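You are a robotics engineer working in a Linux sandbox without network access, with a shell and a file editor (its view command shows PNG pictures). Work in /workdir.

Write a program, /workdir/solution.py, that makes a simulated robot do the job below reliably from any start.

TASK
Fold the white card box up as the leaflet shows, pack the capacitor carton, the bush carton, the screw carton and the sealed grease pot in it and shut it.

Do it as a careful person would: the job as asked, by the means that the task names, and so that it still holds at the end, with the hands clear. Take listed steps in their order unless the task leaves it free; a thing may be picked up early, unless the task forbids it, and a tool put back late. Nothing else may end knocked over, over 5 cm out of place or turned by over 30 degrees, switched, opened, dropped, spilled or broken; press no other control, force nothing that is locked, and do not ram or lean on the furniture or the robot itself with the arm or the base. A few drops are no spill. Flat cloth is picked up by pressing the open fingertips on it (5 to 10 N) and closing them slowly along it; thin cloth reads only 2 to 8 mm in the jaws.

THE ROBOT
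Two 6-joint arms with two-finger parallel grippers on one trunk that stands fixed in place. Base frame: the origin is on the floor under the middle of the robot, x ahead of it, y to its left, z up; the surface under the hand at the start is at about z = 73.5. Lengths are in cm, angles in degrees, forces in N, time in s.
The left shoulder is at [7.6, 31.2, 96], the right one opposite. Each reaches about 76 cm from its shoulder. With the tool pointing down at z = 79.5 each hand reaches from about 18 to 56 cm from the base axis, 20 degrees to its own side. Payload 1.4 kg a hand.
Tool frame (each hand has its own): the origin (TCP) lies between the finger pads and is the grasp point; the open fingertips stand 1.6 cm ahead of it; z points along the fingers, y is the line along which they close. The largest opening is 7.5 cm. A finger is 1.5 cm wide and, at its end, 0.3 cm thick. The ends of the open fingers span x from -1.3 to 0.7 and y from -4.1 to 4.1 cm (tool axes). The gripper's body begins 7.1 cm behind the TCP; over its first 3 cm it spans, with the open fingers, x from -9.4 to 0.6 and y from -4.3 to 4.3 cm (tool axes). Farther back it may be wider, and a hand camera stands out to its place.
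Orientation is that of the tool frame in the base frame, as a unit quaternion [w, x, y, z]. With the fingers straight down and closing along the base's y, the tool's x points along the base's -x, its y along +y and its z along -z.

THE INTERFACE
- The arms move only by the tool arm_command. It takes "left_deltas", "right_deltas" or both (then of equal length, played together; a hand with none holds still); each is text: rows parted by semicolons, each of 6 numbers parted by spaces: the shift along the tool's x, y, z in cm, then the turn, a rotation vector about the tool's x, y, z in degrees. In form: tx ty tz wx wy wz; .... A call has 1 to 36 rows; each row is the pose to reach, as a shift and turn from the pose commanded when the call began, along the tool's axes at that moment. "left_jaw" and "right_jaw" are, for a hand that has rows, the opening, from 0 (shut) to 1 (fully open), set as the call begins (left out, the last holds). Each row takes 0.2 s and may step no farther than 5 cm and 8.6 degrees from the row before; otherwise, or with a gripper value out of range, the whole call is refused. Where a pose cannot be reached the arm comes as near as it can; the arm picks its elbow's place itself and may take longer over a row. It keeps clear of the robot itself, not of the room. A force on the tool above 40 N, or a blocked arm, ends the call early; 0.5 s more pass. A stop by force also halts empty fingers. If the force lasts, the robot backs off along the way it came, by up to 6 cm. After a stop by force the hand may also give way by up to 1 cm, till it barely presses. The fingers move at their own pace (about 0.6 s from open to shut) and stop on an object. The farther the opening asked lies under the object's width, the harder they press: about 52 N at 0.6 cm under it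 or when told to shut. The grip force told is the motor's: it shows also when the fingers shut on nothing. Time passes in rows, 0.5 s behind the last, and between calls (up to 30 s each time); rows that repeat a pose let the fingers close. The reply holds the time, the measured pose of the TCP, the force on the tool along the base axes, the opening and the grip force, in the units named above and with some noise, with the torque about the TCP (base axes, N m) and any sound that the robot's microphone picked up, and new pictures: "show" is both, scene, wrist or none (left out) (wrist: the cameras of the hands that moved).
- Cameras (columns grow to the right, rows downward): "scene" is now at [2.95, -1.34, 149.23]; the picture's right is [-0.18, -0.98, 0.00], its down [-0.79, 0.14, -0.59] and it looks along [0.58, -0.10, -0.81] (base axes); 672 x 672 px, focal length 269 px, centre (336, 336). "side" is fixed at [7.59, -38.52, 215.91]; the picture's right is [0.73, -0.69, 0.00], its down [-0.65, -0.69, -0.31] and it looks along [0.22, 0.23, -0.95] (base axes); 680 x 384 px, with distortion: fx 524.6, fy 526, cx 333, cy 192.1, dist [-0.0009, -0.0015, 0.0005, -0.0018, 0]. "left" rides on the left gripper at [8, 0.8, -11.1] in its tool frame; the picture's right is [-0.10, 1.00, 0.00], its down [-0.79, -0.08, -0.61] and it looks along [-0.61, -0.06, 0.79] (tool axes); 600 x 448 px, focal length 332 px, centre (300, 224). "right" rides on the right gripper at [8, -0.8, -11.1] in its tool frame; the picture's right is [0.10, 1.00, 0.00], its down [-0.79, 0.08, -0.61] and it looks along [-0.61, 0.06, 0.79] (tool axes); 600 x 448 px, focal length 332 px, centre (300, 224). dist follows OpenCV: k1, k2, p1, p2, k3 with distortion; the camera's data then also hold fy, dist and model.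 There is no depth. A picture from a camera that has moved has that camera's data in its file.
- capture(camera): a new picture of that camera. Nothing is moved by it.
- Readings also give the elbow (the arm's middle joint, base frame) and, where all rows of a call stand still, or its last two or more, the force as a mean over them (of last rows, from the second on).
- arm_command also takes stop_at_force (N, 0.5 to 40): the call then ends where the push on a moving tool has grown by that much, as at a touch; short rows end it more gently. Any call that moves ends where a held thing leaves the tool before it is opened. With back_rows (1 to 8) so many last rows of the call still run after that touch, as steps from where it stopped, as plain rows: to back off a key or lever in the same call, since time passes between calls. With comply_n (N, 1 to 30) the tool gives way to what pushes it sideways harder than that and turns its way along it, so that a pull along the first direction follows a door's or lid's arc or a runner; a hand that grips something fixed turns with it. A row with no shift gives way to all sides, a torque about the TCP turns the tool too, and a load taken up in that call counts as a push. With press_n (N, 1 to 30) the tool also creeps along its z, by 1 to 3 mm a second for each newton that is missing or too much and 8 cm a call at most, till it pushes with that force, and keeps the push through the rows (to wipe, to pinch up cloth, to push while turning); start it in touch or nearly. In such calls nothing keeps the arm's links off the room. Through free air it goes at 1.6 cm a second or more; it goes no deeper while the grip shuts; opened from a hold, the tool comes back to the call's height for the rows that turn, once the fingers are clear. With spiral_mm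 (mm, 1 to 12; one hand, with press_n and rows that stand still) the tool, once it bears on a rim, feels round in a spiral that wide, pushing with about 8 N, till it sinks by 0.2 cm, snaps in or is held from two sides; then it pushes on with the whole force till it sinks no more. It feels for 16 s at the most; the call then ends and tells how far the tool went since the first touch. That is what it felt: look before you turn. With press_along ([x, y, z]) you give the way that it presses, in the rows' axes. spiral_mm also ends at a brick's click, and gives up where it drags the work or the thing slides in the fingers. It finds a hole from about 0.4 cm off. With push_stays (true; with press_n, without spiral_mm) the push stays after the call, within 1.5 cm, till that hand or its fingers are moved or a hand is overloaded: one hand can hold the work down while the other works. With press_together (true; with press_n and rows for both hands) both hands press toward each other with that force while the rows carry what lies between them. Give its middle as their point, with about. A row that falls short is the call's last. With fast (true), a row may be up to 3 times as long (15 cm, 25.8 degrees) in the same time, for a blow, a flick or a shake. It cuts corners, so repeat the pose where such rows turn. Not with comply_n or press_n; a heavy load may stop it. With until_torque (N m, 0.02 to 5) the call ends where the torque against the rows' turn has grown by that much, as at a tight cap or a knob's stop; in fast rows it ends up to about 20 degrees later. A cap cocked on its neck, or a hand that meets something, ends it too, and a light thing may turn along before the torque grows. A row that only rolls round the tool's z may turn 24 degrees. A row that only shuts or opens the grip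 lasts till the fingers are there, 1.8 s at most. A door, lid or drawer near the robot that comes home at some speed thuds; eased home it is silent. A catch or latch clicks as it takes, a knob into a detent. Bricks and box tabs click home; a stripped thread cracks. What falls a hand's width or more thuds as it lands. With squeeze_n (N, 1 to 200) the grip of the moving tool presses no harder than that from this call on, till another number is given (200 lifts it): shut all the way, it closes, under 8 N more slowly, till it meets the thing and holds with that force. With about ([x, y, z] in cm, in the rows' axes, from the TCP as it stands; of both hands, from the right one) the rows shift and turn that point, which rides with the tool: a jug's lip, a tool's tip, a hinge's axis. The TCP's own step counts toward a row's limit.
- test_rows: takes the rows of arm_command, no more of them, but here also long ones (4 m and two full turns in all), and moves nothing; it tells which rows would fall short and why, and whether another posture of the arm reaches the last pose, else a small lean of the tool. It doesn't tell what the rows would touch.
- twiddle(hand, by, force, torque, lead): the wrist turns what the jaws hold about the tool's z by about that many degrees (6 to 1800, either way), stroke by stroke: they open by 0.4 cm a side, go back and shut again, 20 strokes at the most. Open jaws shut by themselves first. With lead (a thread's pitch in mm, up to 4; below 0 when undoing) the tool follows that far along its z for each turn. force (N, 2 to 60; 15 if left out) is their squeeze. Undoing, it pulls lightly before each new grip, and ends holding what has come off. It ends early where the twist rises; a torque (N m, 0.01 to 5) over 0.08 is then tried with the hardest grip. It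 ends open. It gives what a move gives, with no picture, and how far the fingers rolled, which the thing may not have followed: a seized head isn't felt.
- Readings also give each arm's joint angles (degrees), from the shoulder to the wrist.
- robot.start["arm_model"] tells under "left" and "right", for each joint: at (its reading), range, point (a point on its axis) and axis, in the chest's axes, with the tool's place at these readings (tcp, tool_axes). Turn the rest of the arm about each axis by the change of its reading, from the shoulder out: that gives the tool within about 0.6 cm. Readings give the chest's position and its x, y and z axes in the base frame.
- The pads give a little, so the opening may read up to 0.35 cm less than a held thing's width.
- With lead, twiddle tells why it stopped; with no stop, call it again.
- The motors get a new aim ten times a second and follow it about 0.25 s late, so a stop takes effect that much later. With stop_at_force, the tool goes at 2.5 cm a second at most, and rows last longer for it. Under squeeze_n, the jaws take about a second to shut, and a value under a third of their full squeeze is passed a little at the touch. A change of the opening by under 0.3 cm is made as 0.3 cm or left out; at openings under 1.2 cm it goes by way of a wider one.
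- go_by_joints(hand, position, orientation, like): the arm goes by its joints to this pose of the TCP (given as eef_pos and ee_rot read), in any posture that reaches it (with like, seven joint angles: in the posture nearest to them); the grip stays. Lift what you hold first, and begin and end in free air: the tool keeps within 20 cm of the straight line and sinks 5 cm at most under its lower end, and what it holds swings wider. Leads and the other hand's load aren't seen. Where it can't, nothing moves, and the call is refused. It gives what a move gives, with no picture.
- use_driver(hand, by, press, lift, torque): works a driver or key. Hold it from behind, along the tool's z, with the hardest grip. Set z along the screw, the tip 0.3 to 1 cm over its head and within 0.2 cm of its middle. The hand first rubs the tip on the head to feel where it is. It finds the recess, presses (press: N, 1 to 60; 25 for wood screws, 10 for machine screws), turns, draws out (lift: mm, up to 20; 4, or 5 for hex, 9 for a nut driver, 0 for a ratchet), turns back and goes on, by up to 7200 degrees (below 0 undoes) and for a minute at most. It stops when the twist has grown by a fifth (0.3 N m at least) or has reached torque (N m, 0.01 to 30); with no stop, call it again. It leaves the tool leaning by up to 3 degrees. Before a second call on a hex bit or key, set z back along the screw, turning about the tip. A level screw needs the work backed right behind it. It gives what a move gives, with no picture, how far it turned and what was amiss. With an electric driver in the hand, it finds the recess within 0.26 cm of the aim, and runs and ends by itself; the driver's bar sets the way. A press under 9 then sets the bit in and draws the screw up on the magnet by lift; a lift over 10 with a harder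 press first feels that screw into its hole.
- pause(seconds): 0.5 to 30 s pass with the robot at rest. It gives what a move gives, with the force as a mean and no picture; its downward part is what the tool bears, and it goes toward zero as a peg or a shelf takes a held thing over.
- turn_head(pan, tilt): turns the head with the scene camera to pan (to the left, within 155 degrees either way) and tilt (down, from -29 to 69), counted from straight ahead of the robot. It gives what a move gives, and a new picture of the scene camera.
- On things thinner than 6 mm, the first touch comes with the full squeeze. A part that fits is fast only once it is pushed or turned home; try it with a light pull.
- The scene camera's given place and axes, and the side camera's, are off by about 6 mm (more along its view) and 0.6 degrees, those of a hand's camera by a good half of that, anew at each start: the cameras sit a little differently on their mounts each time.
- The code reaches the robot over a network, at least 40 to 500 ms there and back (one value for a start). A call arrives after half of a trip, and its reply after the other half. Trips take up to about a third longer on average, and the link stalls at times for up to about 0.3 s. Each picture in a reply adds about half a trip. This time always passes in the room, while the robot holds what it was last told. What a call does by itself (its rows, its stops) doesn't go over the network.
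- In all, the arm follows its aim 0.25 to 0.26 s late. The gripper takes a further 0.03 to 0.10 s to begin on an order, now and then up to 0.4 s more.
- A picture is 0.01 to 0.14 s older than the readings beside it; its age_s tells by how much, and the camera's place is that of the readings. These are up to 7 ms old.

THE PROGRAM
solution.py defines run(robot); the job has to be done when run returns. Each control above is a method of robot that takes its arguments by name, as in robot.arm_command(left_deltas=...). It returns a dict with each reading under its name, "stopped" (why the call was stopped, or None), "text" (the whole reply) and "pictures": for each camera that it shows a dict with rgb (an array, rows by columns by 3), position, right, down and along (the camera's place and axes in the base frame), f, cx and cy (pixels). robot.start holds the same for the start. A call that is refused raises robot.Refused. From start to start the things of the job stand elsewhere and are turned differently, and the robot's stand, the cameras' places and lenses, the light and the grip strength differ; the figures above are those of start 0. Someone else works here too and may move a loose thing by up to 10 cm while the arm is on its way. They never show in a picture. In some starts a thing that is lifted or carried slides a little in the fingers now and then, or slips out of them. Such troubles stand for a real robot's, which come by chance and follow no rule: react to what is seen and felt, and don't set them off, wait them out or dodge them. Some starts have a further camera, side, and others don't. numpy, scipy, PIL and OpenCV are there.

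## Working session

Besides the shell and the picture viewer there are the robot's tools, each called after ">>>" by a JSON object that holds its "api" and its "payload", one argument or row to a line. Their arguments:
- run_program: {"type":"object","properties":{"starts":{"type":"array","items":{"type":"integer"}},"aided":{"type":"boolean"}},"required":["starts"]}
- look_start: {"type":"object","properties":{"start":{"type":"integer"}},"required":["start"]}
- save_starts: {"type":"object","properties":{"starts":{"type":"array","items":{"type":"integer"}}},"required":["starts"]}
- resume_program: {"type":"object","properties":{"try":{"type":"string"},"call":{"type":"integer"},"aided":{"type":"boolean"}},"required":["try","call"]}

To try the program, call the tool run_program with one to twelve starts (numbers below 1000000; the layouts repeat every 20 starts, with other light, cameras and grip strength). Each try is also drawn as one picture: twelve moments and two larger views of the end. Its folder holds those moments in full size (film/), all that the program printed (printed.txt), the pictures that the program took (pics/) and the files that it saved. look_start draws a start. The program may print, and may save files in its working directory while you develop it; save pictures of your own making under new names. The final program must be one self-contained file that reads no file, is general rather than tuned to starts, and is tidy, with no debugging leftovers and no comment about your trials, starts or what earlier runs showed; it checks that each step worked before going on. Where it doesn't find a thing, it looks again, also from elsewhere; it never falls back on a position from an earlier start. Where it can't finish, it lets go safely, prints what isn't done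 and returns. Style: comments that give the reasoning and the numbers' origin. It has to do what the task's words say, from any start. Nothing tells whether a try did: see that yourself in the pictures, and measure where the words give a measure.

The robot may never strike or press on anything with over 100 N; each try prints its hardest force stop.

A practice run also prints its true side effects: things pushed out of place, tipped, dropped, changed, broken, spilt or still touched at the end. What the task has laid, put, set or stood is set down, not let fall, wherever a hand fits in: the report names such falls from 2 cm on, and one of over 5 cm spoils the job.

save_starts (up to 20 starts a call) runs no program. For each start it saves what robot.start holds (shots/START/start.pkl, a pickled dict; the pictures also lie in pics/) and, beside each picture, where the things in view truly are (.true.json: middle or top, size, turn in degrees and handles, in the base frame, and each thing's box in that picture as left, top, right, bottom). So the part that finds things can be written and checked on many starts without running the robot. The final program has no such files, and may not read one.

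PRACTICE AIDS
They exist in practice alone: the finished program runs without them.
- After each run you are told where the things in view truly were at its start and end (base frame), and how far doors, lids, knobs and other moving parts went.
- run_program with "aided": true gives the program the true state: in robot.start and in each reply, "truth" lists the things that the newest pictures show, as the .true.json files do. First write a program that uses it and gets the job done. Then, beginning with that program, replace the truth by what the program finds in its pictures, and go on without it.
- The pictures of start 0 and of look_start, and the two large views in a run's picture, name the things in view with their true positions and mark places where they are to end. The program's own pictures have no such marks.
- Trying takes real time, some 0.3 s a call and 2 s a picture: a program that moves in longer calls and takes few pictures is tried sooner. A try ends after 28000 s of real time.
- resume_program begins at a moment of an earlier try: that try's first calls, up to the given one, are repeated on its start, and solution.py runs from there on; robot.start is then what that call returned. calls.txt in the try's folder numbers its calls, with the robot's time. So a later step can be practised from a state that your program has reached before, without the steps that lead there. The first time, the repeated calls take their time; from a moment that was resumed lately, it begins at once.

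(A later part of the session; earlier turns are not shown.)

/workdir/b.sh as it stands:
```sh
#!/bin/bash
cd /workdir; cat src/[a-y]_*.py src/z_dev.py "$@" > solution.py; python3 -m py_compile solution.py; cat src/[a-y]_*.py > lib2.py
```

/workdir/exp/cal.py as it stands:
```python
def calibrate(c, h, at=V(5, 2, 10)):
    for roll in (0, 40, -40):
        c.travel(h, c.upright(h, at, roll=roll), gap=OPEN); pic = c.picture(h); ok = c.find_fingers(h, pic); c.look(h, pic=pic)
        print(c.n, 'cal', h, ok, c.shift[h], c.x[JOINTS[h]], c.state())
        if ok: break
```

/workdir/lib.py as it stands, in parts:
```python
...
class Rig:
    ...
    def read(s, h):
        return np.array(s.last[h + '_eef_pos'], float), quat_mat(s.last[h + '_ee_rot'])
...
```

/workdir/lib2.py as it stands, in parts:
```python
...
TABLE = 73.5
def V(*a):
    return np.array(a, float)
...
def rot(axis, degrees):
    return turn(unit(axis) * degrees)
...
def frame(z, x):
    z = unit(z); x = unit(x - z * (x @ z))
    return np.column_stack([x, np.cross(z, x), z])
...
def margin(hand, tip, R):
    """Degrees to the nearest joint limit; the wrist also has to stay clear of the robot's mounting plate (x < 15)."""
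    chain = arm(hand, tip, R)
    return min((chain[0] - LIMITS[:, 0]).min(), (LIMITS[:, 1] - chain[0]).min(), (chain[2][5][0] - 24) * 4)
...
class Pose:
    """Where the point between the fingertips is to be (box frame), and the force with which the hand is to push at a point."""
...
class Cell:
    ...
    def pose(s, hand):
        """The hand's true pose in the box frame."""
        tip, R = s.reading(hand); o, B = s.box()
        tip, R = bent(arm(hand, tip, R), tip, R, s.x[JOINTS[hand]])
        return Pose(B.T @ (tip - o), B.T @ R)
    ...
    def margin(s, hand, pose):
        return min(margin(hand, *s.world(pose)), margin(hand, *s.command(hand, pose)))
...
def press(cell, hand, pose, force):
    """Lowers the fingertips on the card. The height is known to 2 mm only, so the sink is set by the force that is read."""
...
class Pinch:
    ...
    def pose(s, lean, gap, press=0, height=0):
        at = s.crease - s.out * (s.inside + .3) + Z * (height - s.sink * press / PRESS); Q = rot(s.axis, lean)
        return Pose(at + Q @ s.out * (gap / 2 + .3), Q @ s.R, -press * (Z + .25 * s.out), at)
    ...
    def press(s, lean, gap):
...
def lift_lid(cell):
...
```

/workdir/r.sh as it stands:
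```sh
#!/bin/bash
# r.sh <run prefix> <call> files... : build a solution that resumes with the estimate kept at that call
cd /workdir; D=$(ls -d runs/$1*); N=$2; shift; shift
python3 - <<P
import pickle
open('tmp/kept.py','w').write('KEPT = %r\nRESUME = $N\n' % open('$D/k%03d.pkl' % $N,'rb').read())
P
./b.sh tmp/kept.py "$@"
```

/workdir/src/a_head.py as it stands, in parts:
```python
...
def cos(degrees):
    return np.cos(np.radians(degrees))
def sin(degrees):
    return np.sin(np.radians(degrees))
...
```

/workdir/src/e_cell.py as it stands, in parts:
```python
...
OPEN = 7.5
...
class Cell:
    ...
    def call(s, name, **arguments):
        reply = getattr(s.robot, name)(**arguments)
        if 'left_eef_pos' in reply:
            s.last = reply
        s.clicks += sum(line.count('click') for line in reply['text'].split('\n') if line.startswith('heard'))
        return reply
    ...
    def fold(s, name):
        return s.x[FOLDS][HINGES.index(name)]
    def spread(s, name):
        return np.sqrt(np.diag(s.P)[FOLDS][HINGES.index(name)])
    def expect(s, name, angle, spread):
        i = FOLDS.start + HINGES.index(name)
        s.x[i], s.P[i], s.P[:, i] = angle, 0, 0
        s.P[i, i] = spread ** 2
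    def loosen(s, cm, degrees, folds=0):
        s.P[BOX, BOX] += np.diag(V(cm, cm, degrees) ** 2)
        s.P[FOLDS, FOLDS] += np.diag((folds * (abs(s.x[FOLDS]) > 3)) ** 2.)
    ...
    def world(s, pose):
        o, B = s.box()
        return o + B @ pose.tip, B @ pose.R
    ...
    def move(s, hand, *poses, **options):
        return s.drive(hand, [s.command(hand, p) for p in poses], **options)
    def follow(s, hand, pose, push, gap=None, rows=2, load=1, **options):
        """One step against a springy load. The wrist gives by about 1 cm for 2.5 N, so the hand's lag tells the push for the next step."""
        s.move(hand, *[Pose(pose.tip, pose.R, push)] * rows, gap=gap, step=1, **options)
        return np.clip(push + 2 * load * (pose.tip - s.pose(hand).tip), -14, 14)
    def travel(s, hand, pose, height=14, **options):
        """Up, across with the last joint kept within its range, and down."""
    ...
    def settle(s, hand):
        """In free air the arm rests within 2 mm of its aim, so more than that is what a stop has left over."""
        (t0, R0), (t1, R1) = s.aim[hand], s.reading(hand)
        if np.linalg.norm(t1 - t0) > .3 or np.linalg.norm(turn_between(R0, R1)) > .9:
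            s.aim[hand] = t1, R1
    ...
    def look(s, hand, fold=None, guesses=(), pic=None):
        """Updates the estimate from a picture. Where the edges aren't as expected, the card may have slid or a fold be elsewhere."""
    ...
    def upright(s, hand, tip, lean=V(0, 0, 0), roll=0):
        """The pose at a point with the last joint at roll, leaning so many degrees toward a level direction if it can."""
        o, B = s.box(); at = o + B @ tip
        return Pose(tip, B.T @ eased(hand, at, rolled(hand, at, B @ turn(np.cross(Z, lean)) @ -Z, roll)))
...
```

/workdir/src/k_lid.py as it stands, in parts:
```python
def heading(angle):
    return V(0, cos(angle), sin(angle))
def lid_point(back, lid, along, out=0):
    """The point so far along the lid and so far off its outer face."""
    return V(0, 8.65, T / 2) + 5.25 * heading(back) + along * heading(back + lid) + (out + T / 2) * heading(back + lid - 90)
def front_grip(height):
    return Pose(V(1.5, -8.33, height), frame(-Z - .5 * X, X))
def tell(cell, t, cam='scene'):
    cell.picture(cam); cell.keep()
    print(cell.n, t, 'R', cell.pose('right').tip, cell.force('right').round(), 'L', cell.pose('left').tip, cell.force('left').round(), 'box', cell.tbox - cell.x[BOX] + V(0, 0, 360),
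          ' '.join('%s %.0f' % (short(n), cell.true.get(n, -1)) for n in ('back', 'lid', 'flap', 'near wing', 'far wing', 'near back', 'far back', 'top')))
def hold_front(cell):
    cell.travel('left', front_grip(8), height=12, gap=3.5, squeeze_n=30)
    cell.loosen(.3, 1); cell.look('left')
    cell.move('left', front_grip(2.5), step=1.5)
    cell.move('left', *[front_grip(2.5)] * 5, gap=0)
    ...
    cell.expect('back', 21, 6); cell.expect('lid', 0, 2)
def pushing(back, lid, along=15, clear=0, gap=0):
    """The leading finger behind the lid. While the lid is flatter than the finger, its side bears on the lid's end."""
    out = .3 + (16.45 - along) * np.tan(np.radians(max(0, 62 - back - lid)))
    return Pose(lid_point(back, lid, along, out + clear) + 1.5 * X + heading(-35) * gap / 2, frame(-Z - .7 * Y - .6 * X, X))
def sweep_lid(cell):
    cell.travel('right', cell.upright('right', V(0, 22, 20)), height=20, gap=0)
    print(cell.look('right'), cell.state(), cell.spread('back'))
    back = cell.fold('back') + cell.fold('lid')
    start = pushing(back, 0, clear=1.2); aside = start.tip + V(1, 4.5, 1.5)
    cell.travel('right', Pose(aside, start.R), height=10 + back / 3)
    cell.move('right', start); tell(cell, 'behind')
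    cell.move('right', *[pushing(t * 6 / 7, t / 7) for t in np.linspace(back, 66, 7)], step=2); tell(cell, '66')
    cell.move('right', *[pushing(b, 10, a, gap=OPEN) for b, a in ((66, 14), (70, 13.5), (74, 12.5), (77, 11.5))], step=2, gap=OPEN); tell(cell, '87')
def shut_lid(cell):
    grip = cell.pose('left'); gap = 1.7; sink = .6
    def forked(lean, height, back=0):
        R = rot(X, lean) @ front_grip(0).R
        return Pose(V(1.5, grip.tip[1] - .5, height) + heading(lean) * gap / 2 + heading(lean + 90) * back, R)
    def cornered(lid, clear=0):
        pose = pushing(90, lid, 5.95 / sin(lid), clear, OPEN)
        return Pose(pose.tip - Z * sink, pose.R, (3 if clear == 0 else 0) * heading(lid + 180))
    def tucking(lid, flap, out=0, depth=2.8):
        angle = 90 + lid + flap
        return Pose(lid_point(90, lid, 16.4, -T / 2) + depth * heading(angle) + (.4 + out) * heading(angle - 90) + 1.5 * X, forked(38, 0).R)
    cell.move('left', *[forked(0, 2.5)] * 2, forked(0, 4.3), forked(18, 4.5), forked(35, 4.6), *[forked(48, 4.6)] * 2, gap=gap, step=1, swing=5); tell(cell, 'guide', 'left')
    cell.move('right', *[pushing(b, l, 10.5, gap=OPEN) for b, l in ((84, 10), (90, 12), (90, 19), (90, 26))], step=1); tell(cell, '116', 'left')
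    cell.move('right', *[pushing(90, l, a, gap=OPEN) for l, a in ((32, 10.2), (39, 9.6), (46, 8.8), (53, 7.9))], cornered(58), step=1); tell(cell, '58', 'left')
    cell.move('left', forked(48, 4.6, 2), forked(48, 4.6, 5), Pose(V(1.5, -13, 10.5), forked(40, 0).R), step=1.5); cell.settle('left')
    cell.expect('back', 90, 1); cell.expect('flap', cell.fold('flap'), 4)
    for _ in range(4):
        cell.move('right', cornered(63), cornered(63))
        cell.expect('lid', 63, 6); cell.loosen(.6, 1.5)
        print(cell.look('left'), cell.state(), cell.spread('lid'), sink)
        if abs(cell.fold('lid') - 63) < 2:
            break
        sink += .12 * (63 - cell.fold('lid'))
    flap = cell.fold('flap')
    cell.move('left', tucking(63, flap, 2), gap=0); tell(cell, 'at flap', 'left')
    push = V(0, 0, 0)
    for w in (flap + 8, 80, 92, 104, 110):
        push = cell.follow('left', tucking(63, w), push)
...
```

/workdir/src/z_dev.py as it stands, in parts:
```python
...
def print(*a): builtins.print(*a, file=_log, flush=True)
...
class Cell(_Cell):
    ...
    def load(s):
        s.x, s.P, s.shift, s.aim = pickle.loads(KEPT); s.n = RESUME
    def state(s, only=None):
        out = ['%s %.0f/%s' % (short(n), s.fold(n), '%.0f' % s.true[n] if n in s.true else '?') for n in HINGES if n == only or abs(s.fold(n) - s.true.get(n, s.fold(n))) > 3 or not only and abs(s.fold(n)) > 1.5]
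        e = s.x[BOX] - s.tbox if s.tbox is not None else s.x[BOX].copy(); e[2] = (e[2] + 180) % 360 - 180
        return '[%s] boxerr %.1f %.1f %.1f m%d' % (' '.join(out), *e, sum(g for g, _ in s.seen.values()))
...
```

View /workdir/tmp/a.png

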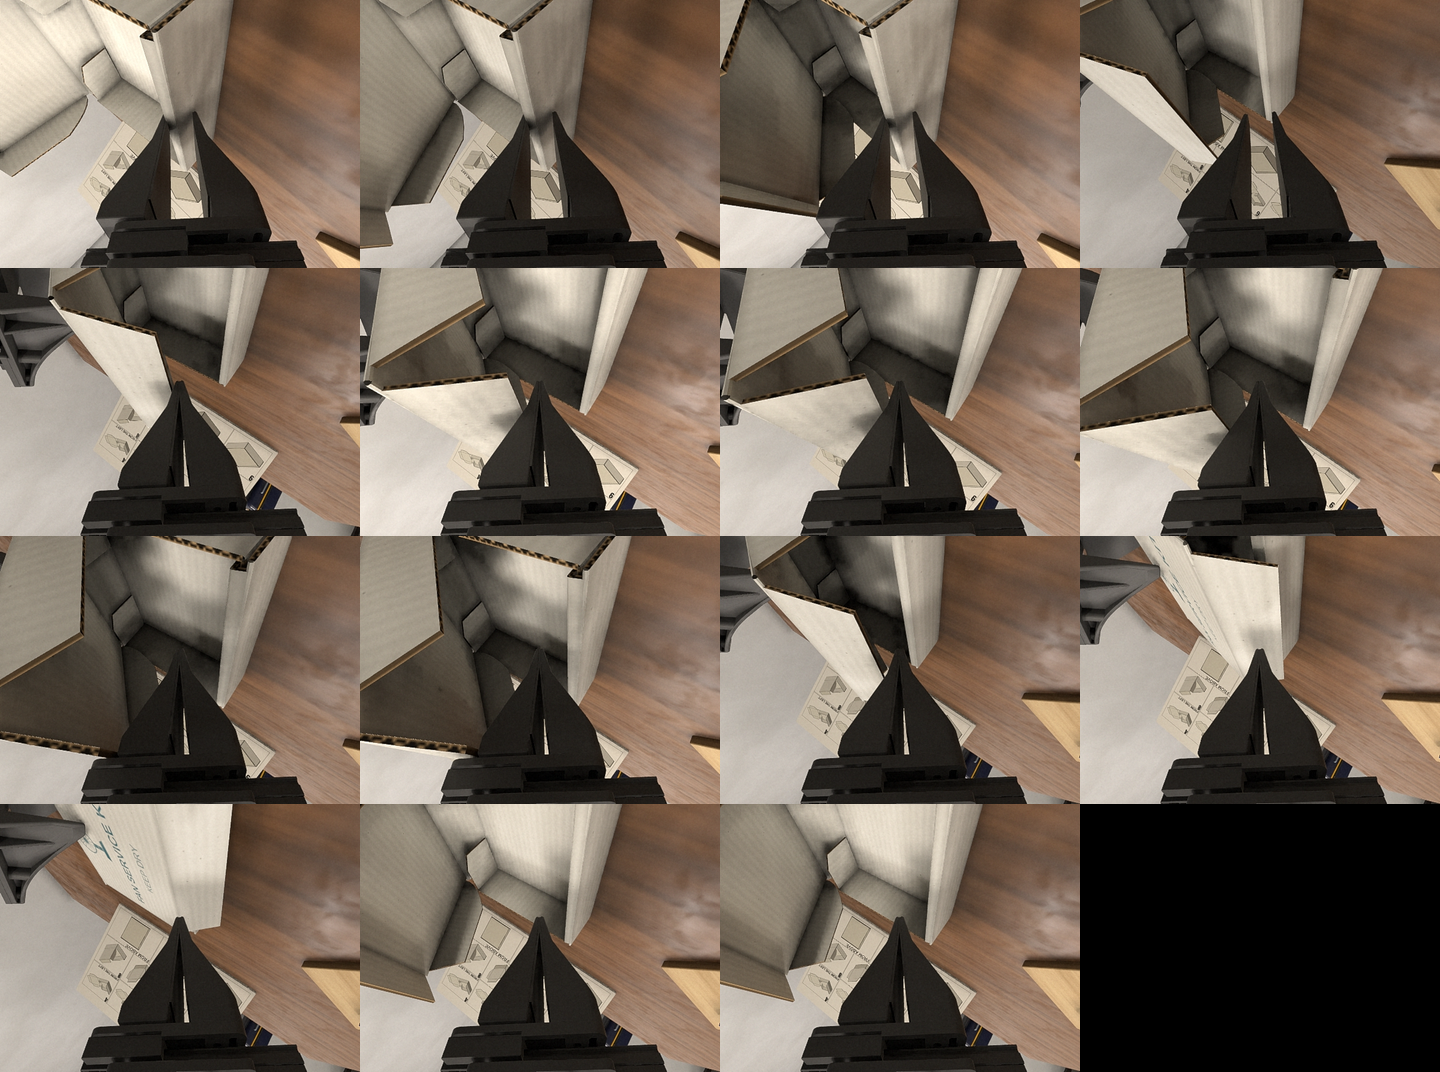

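```bash
cd /workdir; cat src/f_place.py; cat > tmp/m.py <<'E'
exec(open('lib2.py').read())
def mg(hand, box, pose):
    o=V(box[0],box[1],TABLE); B=rot(Z,box[2]); return margin(hand,o+B@pose.tip,B@pose.R)
for box in [(42.9,-21.5,183),(42,-15,180),(38,-15,180),(38,-10,180),(46,-12,180),(42,-8,180),(42,-15,195),(42,-15,165)]:
    out=[]
    for ly,lx in ((.7,.6),(1,.6),(1,.9),(1,1.2),(.85,.8)):
        R=frame(-Z-ly*Y-lx*X,X)
        out.append([int(mg('right',box,Pose(t,R))) for t in (V(1.5,28,5),V(1.5,18,18),V(1.5,6,6.5))])
    l=[[int(mg('left',box,Pose(V(1.5,-5,9),rot(X,lean)@frame(-Z-lx*X,X)))) for lean in (0,15,25)] for lx in (0,.25,.5)]
    print(box,out,l)
E
python3 tmp/m.py
```

```text
def press(cell, hand, pose, force):
    """Lowers the fingertips on the card. The height is known to 2 mm only, so the sink is set by the force that is read."""
    cell.move(hand, Pose(pose.tip, pose.R, -Z * 4), Pose(pose.tip, pose.R, -Z * (force - 5)), step=.6)
    for _ in range(4):
        error = force - cell.force(hand)[2]
        if abs(error) < 4:
            break
        pose = Pose(pose.tip - Z * np.clip(error * .03, -.4, .4), pose.R)
        cell.move(hand, Pose(pose.tip, pose.R, -Z * (force - 5)))
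    return pose
def drag(cell, goal, hand='right'):
    """Slides the flat card under the fingertips, without turning it."""
    pose = cell.upright(hand, Z * T)
    cell.travel(hand, Pose(pose.tip + 2 * Z, pose.R), height=10, gap=0)
    pose = press(cell, hand, pose, 14)
    start, at = cell.x[BOX].copy(), cell.pose(hand).tip
    way = cell.box()[1].T @ V(*(goal - start)[:2], 0); push = unit(way) * 3
    for f in np.r_[np.linspace(0, 1, int(np.linalg.norm(way) / 4) + 2)[1:], 1, 1]:
        tip = V(*(at + f * way)[:2], pose.tip[2])
        push = cell.follow(hand, Pose(tip, pose.R), V(*push[:2], -9), load=.6)
        pose = Pose(tip - Z * np.clip((14 - cell.force(hand)[2]) * .02, -.3, .3), pose.R)
        print(cell.n, 'drag', push, cell.pose(hand).tip - at, cell.force(hand))
        if f == 1 and np.linalg.norm((cell.pose(hand).tip - at - way)[:2]) < .6:
            break
    end = cell.pose(hand).tip
    cell.move(hand, Pose(V(*end[:2], pose.tip[2]), pose.R, -Z * 6), Pose(end + 3 * Z, pose.R), step=1)
    cell.x[:2] += (cell.box()[1] @ (end - at))[:2]
    cell.loosen(1, 4)
def wall_grip(cell, hand, wall, height=0, angle=None):
    """The poses in which a hand can take a standing side wall by the middle of its edge, the fingertips 3.2 cm from its crease."""
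    crease, out, _ = CREASES[wall]; axis = np.cross(out, Z); angle = angle or cell.fold(wall)
    up = rot(axis, angle) @ out
    return [Pose(crease - Z * T / 2 + up * (3.2 + height), frame(-up + slant * axis, side * axis)) for side in (1, -1) for slant in (0, -.3, .3)]
def carry(cell, goal, hand='right'):
    """Takes a standing side wall and slides the card by it."""
    start = cell.x[BOX].copy(); error = goal - start; error[2] = (error[2] + 180) % 360 - 180
    def room(option):
        rooms = []
        for cell.x[BOX] in (start + error, start):
            rooms.append(cell.margin(hand, wall_grip(cell, hand, option[0])[option[1]]))
        return min(*rooms, 15) - 3 * (option[1] % 3 > 0)
    wall, k = max([(w, k) for w in ('far', 'near') if cell.fold(w) > 55 for k in range(6)], key=room)
    cell.travel(hand, wall_grip(cell, hand, wall, 4.5)[k], height=9, gap=4, squeeze_n=20)
    cell.loosen(.2, .5); cell.look(hand)
    start = cell.x[BOX].copy(); error = goal - start; error[2] = (error[2] + 180) % 360 - 180
    grip = wall_grip(cell, hand, wall)[k]
    cell.move(hand, grip, step=1.5)
    cell.move(hand, *[grip] * 4, gap=0)
    print(cell.n, 'carry', wall, k, cell.gap(hand), cell.force(hand))
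    way = []
    for f, lift in ((0, .5), (.5, .5), (1, .5), (1, 0)):
        cell.x[BOX] = start + f * error
        way.append(cell.command(hand, Pose(grip.tip + Z * lift, grip.R)))
    cell.drive(hand, way, step=1.5, swing=4)
    cell.move(hand, *[grip] * 4, wall_grip(cell, hand, wall, 4.5)[k], gap=3, step=1.5)
    cell.loosen(.5, 1.5); cell.expect(wall, cell.fold(wall), 3)
def place(cell, goal):
    start = cell.x[BOX].copy()
    (carry if max(cell.fold('far'), cell.fold('near')) > 55 else drag)(cell, goal)
    cell.travel('right', cell.upright('right', V(4, 2, 12)), height=10, gap=OPEN)
    ok = cell.look('right')
    print(cell.n, 'place', goal - start, 'left', goal - cell.x[BOX], ok, cell.state())
(42.9, -21.5, 183) [[33, 30, 49], [13, 17, 39], [30, 34, 39], [30, 31, 35], [35, 35, 43]] [[-78, -33, -6], [-48, 8, 39], [-22, 36, 50]]
(42, -15, 180) [[45, 45, 40], [37, 36, 43], [34, 36, 32], [31, 32, 24], [38, 41, 34]] [[-35, 16, 38], [7, 44, 60], [37, 49, 49]]
(38, -15, 180) [[34, 34, 30], [37, 34, 34], [26, 26, 23], [16, 16, 15], [27, 27, 24]] [[-14, 31, 47], [24, 50, 50], [33, 33, 33]]
(38, -10, 180) [[34, 34, 29], [38, 38, 31], [26, 26, 21], [16, 16, 13], [27, 27, 23]] [[15, 37, 50], [34, 50, 50], [33, 33, 33]]
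(46, -12, 180) [[46, 49, 49], [38, 39, 46], [35, 39, 41], [33, 40, 32], [39, 43, 42]] [[-42, -8, 28], [-6, 42, 56], [38, 61, 65]]
(42, -8, 180) [[46, 50, 39], [38, 40, 41], [35, 41, 30], [32, 32, 23], [40, 43, 32]] [[9, 32, 45], [33, 53, 65], [49, 49, 49]]
(42, -15, 195) [[29, 27, 48], [6, 14, 39], [26, 31, 38], [30, 31, 38], [31, 33, 43]] [[-24, 32, 51], [6, 46, 52], [25, 40, 37]]
(42, -15, 165) [[11, 21, 28], [12, 22, 28], [1, 11, 18], [-7, 3, 12], [3, 13, 21]] [[-48, -21, -6], [-3, 36, 48], [43, 60, 63]]
```

View /workdir/runs/077_start8/v486.jpg

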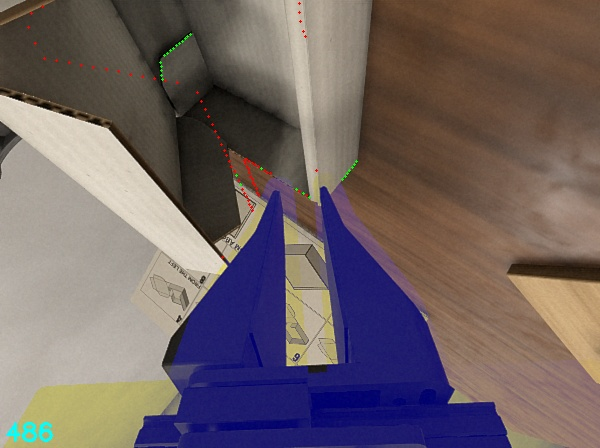

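```bash
cd /workdir; cat src/d_vis.py; cat replay.py
```

```text
NAMES = list(PANELS)
RANDOM = np.random.default_rng(0)
SLOTS = [np.array([(a, -8.2), (a, -7.72), (b, -7.72), (b, -8.2)]) for a, b in ((-6.7, -3.3), (3.3, 6.7))]
def panel_map():
    img = np.full((600, 320), -1, np.int16)
    for i, n in enumerate(NAMES):
        cv2.fillPoly(img, [np.round((PANELS[n]['outline'] + (16, 22)) * 160).astype(np.int32)], i, shift=4)
    return img
PANEL_MAP = panel_map()
def panel_at(xy):
    ij = np.round((np.clip(xy, -99, 99) + (16, 22)) * 10).astype(int)
    return PANEL_MAP[np.clip(ij[..., 1], 0, 599), np.clip(ij[..., 0], 0, 319)]
def cut_edges():
    rows = []
    for i, o in [(i, PANELS[n]['outline']) for i, n in enumerate(NAMES)] + [(0, s) for s in SLOTS]:
        for a, b in zip(o, np.roll(o, -1, 0)):
            length = np.linalg.norm(b - a); d = (b - a) / length
            for t in np.arange(.25, length - .2, .35):
                if panel_at(a + d * t + .16 * V(d[1], -d[0])) < 0 or any(o is s for s in SLOTS):
                    rows.append((i, *(a + d * t), *d))
    rows = np.array(rows)
    return rows[:, 0].astype(int), rows[:, 1:3], rows[:, 3:5]
EDGE_PANEL, EDGE_XY, EDGE_DIR = cut_edges()
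def stacked(angles):
    P = panel_poses(angles)
    return np.array([P[n][0] for n in NAMES]), np.array([P[n][1] for n in NAMES])
def first_hit(eye, dirs, Rs, ts):
    """first panel along each ray (box frame), or -1"""
    e = np.einsum('pji,pj->pi', Rs, eye - ts); d = np.einsum('pji,nj->pni', Rs, dirs)
    t = (np.where(e[:, 2] > T / 2, T, 0.0) - e[:, 2])[:, None] / np.where(abs(d[..., 2]) < 1e-6, 1e-6, d[..., 2])
    hit = (t > 0) & (panel_at(e[:, None, :2] + t[..., None] * d[..., :2]) == np.arange(len(Rs))[:, None])
    return np.where(hit.any(0), np.where(hit, t, np.inf).argmin(0), -1)
class Picture:
    def __init__(s, pic):
        s.rgb, s.f, s.c = pic['rgb'], pic['f'], V(pic['cx'] - .5, pic['cy'] - .5)
        s.pos = V(*pic['position'])
        s.axes = Rotation.from_matrix(np.column_stack([pic['right'], pic['down'], pic['along']])).as_matrix()
        im = s.rgb.astype('f') + 4
        s.blue = cv2.GaussianBlur(im[..., 2], (0, 0), .7)
        im = cv2.GaussianBlur(im, (0, 0), 1.0)
        s.warm = np.log(im[..., 0] / im[..., 2])
        s.white = np.percentile(s.blue, 90)
        s.warm -= np.median(s.warm[s.blue >= s.white])
        s.free = np.ones(s.blue.shape, np.uint8)
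    def hide(s, corners):
        """Leaves out the part of the picture that a solid with these corners (camera axes) covers, with 9 pixels to spare."""
        hull = cv2.convexHull(np.round(s.pixels(corners)).astype(np.int32))
        cv2.fillPoly(s.free, [hull], 0); cv2.polylines(s.free, [hull], True, 0, 18)
    def is_free(s, u):
        return cv2.remap(s.free, *np.moveaxis(np.atleast_2d(u).reshape(len(u), -1, 2).astype('f'), -1, 0), cv2.INTER_NEAREST).reshape(u.shape[:-1]) > 0
    def pixels(s, Q):
        return Q[..., :2] / np.maximum(Q[..., 2:], .5) * s.f + s.c
def edge_view(pos, axes, angles, sel=slice(None), side=None):
    """the cut edges' points in the camera's axes, on the face that the camera (box frame) sees"""
    Rs, ts = stacked(angles); k = EDGE_PANEL[sel]
    if side is None: side = np.where(np.einsum('pj,pj->p', Rs[:, :, 2], pos - ts) > T / 2, T, 0.0)[k]
    return (np.einsum('nij,nj->ni', Rs[k], np.c_[EDGE_XY[sel], side]) + ts[k] - pos) @ axes, side, Rs, ts
def find_edges(pic, pos, axes, angles, reach):
    """for each edge point that should show: its pixel, its normal and up to three steps from white to dark along it"""
    Q, side, Rs, ts = edge_view(pos, axes, angles); k = EDGE_PANEL; u = pic.pixels(Q)
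    shift = lambda d: pic.pixels(Q + np.einsum('nij,nj->ni', Rs[k], d) @ axes) - u
    t = shift(np.c_[.05 * EDGE_DIR, 0 * k]); spacing = np.linalg.norm(t, axis=1) * 7 + 1e-9
    n = t[:, ::-1] * (7, -7) / spacing[:, None]
    n *= np.sign((shift(np.c_[.05 * EDGE_DIR[:, ::-1] * (1, -1), 0 * k]) * n).sum(1))[:, None]
    band = (shift(np.c_[0 * k, 0 * k, T - 2 * side]) * n).sum(1)
    hits = lambda d: first_hit(pos, np.c_[(u + d * n - pic.c) / pic.f, np.ones(len(u))] @ axes.T, Rs, ts)
    beyond = hits(2)
    sel = np.flatnonzero((Q[:, 2] > 3) & pic.is_free(u + 3 * n) & pic.is_free(u - 3 * n) & (hits(-2.5) == k)
                         & ((beyond < 0) | (band > 1.8)))
    if len(sel) == 0: return None
    u, n = u[sel], n[sel]
    d = np.arange(-reach - 4, reach + 8.1, .5); G = (u[:, None] + n[:, None] * d[:, None]).astype('f')
    L, C = (cv2.remap(I, G[..., 0], G[..., 1], cv2.INTER_LINEAR, borderValue=np.nan) for I in (pic.blue, pic.warm))
    at = lambda A, px: A[:, 8 + int(2 * px):len(d) - 16 + int(2 * px)]
    a, b, c = (np.nan_to_num(at(L, px - 1) - at(L, px + 1)) for px in (-.5, 0, .5))
    inside = at(L, -3)
    ok = (b >= a) & (b > c) & (b > .1 * inside) & (inside > .25 * pic.white) & (at(C, -4) < .25) & at(pic.is_free(G), 0) \
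        & ((at(C, 2) - at(C, -4) > .08) | (at(L, 2) < .6 * inside))
    rank = np.argsort(np.where(ok, -b / np.nan_to_num(inside, nan=1) / (1 + (d[8:-16] / reach) ** 2), 1), 1)[:, :3]
    step = np.where(ok, d[8:-16] + .25 * (a - c) / np.minimum(a - 2 * b + c, -1e-6), 1e4)
    return sel, side[sel], u, n, np.take_along_axis(step, rank, 1), np.minimum(spacing[sel] / 4, 1)
def fit(pic, scene, count, reaches=(40, 12, 4)):
    """scene(x) gives the camera's place and axes in the box frame and the folds, for count unknowns x of unit spread"""
    x = np.zeros(count)
    for reach in reaches:
        found = find_edges(pic, *scene(x), reach)
        if found is None: return x, np.eye(count), {name: (0, 0) for name in NAMES}
        sel, side, u, n, steps, weight = found
        J = np.array([((pic.pixels(edge_view(*scene(x + e), sel, side)[0]) - u) * n).sum(1) * 100 for e in np.eye(count) * .01]).T
        tries = 60 if reach > 20 else 12 if reach > 5 else 1
        D = RANDOM.normal(size=(tries, count)) * min(1, reach / 40); D[0] = 0
        for scale in np.geomspace(max(reach / 4, 1), max(reach / 20, .8), 10):
            e = steps - (D @ J.T)[..., None]
            e = np.take_along_axis(e, abs(e).argmin(2)[..., None], 2)[..., 0]
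            w = .25 * weight / (1 + (e / scale) ** 2) ** 2 / scale ** 2
            H = np.einsum('tn,ni,nj->tij', w, J, J, optimize=True) + np.eye(count)
            score = (.125 * weight / (1 + (e / scale) ** 2)).sum(1) * 2 - ((x + D) ** 2).sum(1) / 2
            D += np.linalg.solve(H, ((w * e) @ J - x - D)[..., None])[..., 0]
        best = score.argmax(); x = x + D[best]
    good = abs(e[best]) < 1.5; k = EDGE_PANEL[sel]
    return x, np.linalg.inv(H[best]), {name: (int((good & (k == i)).sum()), int((k == i).sum())) for i, name in enumerate(NAMES)}
def find_tip(pic, guess):
    """the topmost point of a dark finger against white card"""
    u0, v0 = np.round(guess).astype(int)
    g = cv2.resize(pic.rgb[v0 - 26:v0 + 26, u0 - 26:u0 + 26, 0].astype('f'), None, fx=4, fy=4, interpolation=cv2.INTER_CUBIC)
    dark, light = np.percentile(g[-24:], 8), np.percentile(g, 80)
    if light < dark + 30: return None
    n, lab, st, _ = cv2.connectedComponentsWithStats((g < min(dark + .4 * (light - dark), 2 * dark + 10)).astype(np.uint8))
    best = [i for i in range(1, n) if st[i, 1] > 4 and st[i, 1] + st[i, 3] == len(g) and st[i, 4] > 600]
    if len(best) != 1: return None
    m = lab == best[0]; top = np.argmax(m.sum(1) >= 8); cols = np.flatnonzero(m[top + 5])
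    if len(cols) > 40: return None
    return V(u0 - 26 + (cols.mean() + .5) / 4 - .5, v0 - 26 + top / 4 - .5)
"""replay.py <run prefix> [calls...]: redo the looks of a run offline"""
import sys, glob, os, pickle
src = open('/workdir/lib2.py').read() + open('/workdir/src/z_dev.py').read().replace("_log = open('log.txt', 'w')", "_log = sys.stdout")
exec(src)
D = glob.glob('/workdir/runs/' + sys.argv[1] + '*')[0]; os.makedirs('/workdir/tmp/rp', exist_ok=True); os.chdir('/workdir/tmp/rp')
for f in glob.glob('v*.jpg'): os.remove(f)
class Rb: pass
def cell_at(f):
    d = pickle.load(open(f, 'rb')); r = Rb(); r.start = d['last']; c = Cell(r)
    c.x, c.P, c.shift, c.true, c.tbox = d['x'], d['P'], d['shift'], d['true'], d['tbox']; c.n = int(f[-7:-4])
    d['pic']['rgb'] = cv2.imdecode(d['pic']['rgb'], 1)
    return c, d, Picture(d['pic'])
if __name__ == '__main__':
    for f in sorted(glob.glob(D + '/s[0-9]*.pkl')):
        if len(sys.argv) > 2 and str(int(f[-7:-4])) not in sys.argv[2:]: continue
        c, d, pic = cell_at(f)
        ok = _Cell.look(c, d['hand'], d.get('fold'), d.get('guesses', ()), pic)
        print(c.n, d.get('fold'), ok, c.seen.get(d.get('fold')), c.state())
    sys.path.append('/workdir'); import dev
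    dev.sheet(sorted(glob.glob('v*.jpg'))[:9], '/workdir/tmp/a.png', cols=3, scale=.7)
```

```bash
cd /workdir; cp src/k_lid.py tmp/k_lid_077.py; python3 - <<'E'
s=open('src/k_lid.py').read()
i=s.index('def pushing(')
s=s[:i]+'''def pushing(back, lid, along=15, clear=0, gap=0):
    """The leading finger behind the lid. While the lid is flatter than the finger, its side bears on the lid's end."""
    out = .3 + (16.45 - along) * np.tan(np.radians(max(0, 52 - back - lid)))
    return Pose(lid_point(back, lid, along, out + clear) + 1.5 * X + heading(-45) * gap / 2, frame(-Z - Y - .8 * X, X))
def sweep_lid(cell):
    cell.travel('right', cell.upright('right', V(0, 22, 20)), height=20, gap=0)
    print(cell.look('right'), cell.state(), cell.spread('back'))
    back = cell.fold('back') + cell.fold('lid')
    start = pushing(back, 0, clear=1.2); aside = start.tip + V(1, 4.5, 1.5)
    cell.travel('right', Pose(aside, start.R), height=10 + back / 3)
    cell.move('right', start); tell(cell, 'behind')
    cell.move('right', *[pushing(t * 6 / 7, t / 7) for t in np.linspace(back, 66, 7)], step=2); tell(cell, '66')
    cell.move('right', *[pushing(b, 10, a, gap=OPEN) for b, a in ((66, 14), (70, 13.5), (74, 12.5), (77, 11.5))], step=2, gap=OPEN); tell(cell, '87')
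def cornered(lid, behind):
    """The leading finger on the lid, the other one so far behind the back wall."""
    return pushing(90, lid, (5.3 - behind) / sin(lid), gap=OPEN)
def lower_lid(cell):
    grip = cell.pose('left'); gap = 1.7
    def forked(lean, height, back=0):
        R = rot(X, lean) @ front_grip(0).R
        return Pose(V(1.5, grip.tip[1] - .5, height) + heading(lean) * gap / 2 + heading(lean + 90) * back, R)
    cell.move('left', *[forked(0, 2.5)] * 2, forked(0, 4.3), forked(18, 4.5), forked(35, 4.6), *[forked(48, 4.6)] * 2, gap=gap, step=1, swing=5); tell(cell, 'guide', 'left')
    cell.move('right', *[pushing(b, l, a, gap=OPEN) for b, l, a in ((84, 10, 10.5), (90, 12, 10), (90, 19, 9.3), (90, 26, 8.5), (90, 33, 7.5))], step=1); tell(cell, '123', 'left')
    cell.move('right', cornered(40, 1.2), cornered(48, 1.2), cornered(56, 1.2), cornered(60, .6), cornered(60, -.3), step=.7); tell(cell, '60', 'left')
    cell.move('left', forked(48, 4.6, 2), forked(48, 4.6, 5), Pose(V(3, -14, 10), forked(40, 0).R), Pose(V(8, -13, 11), forked(25, 0).R), step=1.5); cell.settle('left')
    cell.expect('back', 90, 1); cell.expect('flap', cell.fold('flap'), 4); cell.expect('lid', 56, 8); cell.loosen(.6, 1.5)
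    print(cell.look('left', 'flap'), cell.state(), cell.spread('lid'), cell.seen)
    tell(cell, 'seen', 'left')
def tucking(lid, flap, lean=15, depth=3.0, clear=0):
    """One fingertip on the flap and the other on the lid. Gives the pose and the opening."""
    angle = 90 + lid + flap
    on_flap = lid_point(90, lid, 16.45, -T / 2) + depth * heading(angle) + T / 2 * heading(angle - 90)
    gap = (lid_point(90, lid, 0) - on_flap) @ heading(lid) / cos(lid - lean)
    return Pose(on_flap + gap / 2 * heading(lean) + 1.5 * X + (.2 + clear) * heading(lean + 90), rot(X, lean) @ front_grip(0).R), gap
def shut_lid(cell):
    lid, flap = cell.fold('lid'), cell.fold('flap')
    pose, gap = tucking(lid, flap, 15, 3, 2.5)
    cell.move('left', Pose(V(8, -13, pose.tip[2] + 1), pose.R), Pose(pose.tip + Z, pose.R), pose, gap=5); tell(cell, 'above', 'left')
    cell.move('left', tucking(lid, flap)[0], tucking((lid + 68) / 2, 72)[0], tucking(68, 76)[0], step=.7); tell(cell, 'down', 'left')
    push = V(0, 0, 0); stop = cell.world(cell.pose('right'))[0]; origin = cell.x[:2].copy()
    for lid, flap, lean, depth in ((68, 86, 15, 3), (68, 96, 15, 3), (69, 104, 15, 3), (70, 106, 16, 3), (72, 106, 18, 2.9), (75, 104, 21, 2.6), (78, 100, 24, 2.2)):
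        pose, gap = tucking(lid, flap, lean, depth)
        for _ in range(2):
            push = cell.follow('left', pose, push, gap)
            cell.x[:2] = origin + (cell.world(cell.pose('right'))[0] - stop)[:2]
        tell(cell, 'tuck %d %d %.1f %s %s' % (lid, flap, gap, push.round(), pose.tip), 'left')
    def on_lid(lid, sink=0):
        return Pose(lid_point(90, lid, 13, .2 - sink) + 1.5 * X - heading(15) * OPEN / 2, tucking(0, 0)[0].R)
    cell.move('left', *[on_lid(79)] * 2, gap=OPEN); tell(cell, 'open', 'left')
    cell.move('left', on_lid(84), on_lid(90), step=.5); tell(cell, '90', 'left')
    press(cell, 'left', on_lid(90), 10); tell(cell, 'pressed', 'left')
    cell.move('left', on_lid(90, -1), on_lid(90, -6), step=.5); tell(cell, 'left off', 'left')
    pose = cell.pose('right'); cell.move('right', Pose(pose.tip + V(0, 3, 3), pose.R), Pose(pose.tip + V(0, 8, 8), pose.R)); tell(cell, 'right off', 'left')
    cell.call('pause', seconds=20); tell(cell, 'later', 'left')
'''
open('src/k_lid.py','w').write(s)
E
cat > exp/l1.py <<'E'
def run(robot):
    c = Cell(robot); c.load(); c.allow = 2
    hold_front(c)
    sweep_lid(c)
    lower_lid(c)
    shut_lid(c)
E
grep -n "" runs/077_start8/log.txt | head -8 | cut -c1-200; ./r.sh 072_start8 452 exp/cal.py exp/l1.py
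```

```text
1:461 gripped R [-0.99 30.99  1.25] [-1.  1.  0.] L [ 1.66 -8.4   2.41] [0. 0. 1.] box [-0.14 -0.49 -1.01] back 0 lid 0 flap 62 nw 89 fw 92 nb 89 fb 90 top 79
2:[29, 37, 43, 47, 49, 50, 49, 45, 33, 23, -2]
3:463 up R [-1.14 12.37 22.1 ] [ 4.  3. -0.] L [ 1.66 -8.58  2.4 ] [ 0. -1.  1.] box [-0.14 -0.19 -1.01] back 0 lid 12 flap 61 nw 89 fw 92 nb 88 fb 90 top 79
4:465 down R [-1.16 28.58 10.17] [ 6. -4. -1.] L [ 1.73 -8.46  2.36] [0. 0. 1.] box [-0.14 -0.29 -1.01] back 0 lid -0 flap 62 nw 89 fw 92 nb 88 fb 90 top 79
5:467 free R [-0.86 28.76 16.01] [ 3. -4. -3.] L [ 1.72 -8.45  2.37] [1. 0. 0.] box [-0.14 -0.29 -1.01] back 0 lid -0 flap 62 nw 89 fw 92 nb 88 fb 90 top 79
6:True [front 90/90 top 83/79 inner 180/180 back 22/0 flap 63/62 near 88/89 nf 90/? nb 89/88 nw 89/89 far 89/89 ff 90/? fb 91/90 fw 92/92] boxerr 0.2 0.3 0.7 m160 0.8964264104330039
7:472 behind R [ 1.76 28.64  5.21] [-4.  5. -2.] L [ 1.75 -8.47  2.38] [-0.  0.  0.] box [-0.16 -0.34 -0.7 ] back 0 lid -0 flap 62 nw 89 fw 92 nb 88 fb 90 top 79
8:474 66 R [ 1.5  18.24 17.96] [-5.  7. -0.] L [ 1.74 -8.47  2.38] [-2.  2. -0.] box [-0.16 -0.34 -0.7 ] back 0 lid 6 flap 62 nw 89 fw 92 nb 88 fb 90 top 79
```

```bash
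cd /workdir; cat > exp/l1.py <<'E'
def run(robot):
    c = Cell(robot); c.load(); c.allow = 2
    hold_front(c)
    lift_lid(c)
    sweep_lid(c)
    lower_lid(c)
    shut_lid(c)
E
./r.sh 072_start8 452 exp/cal.py exp/l1.py
```

```text
(no output)
```

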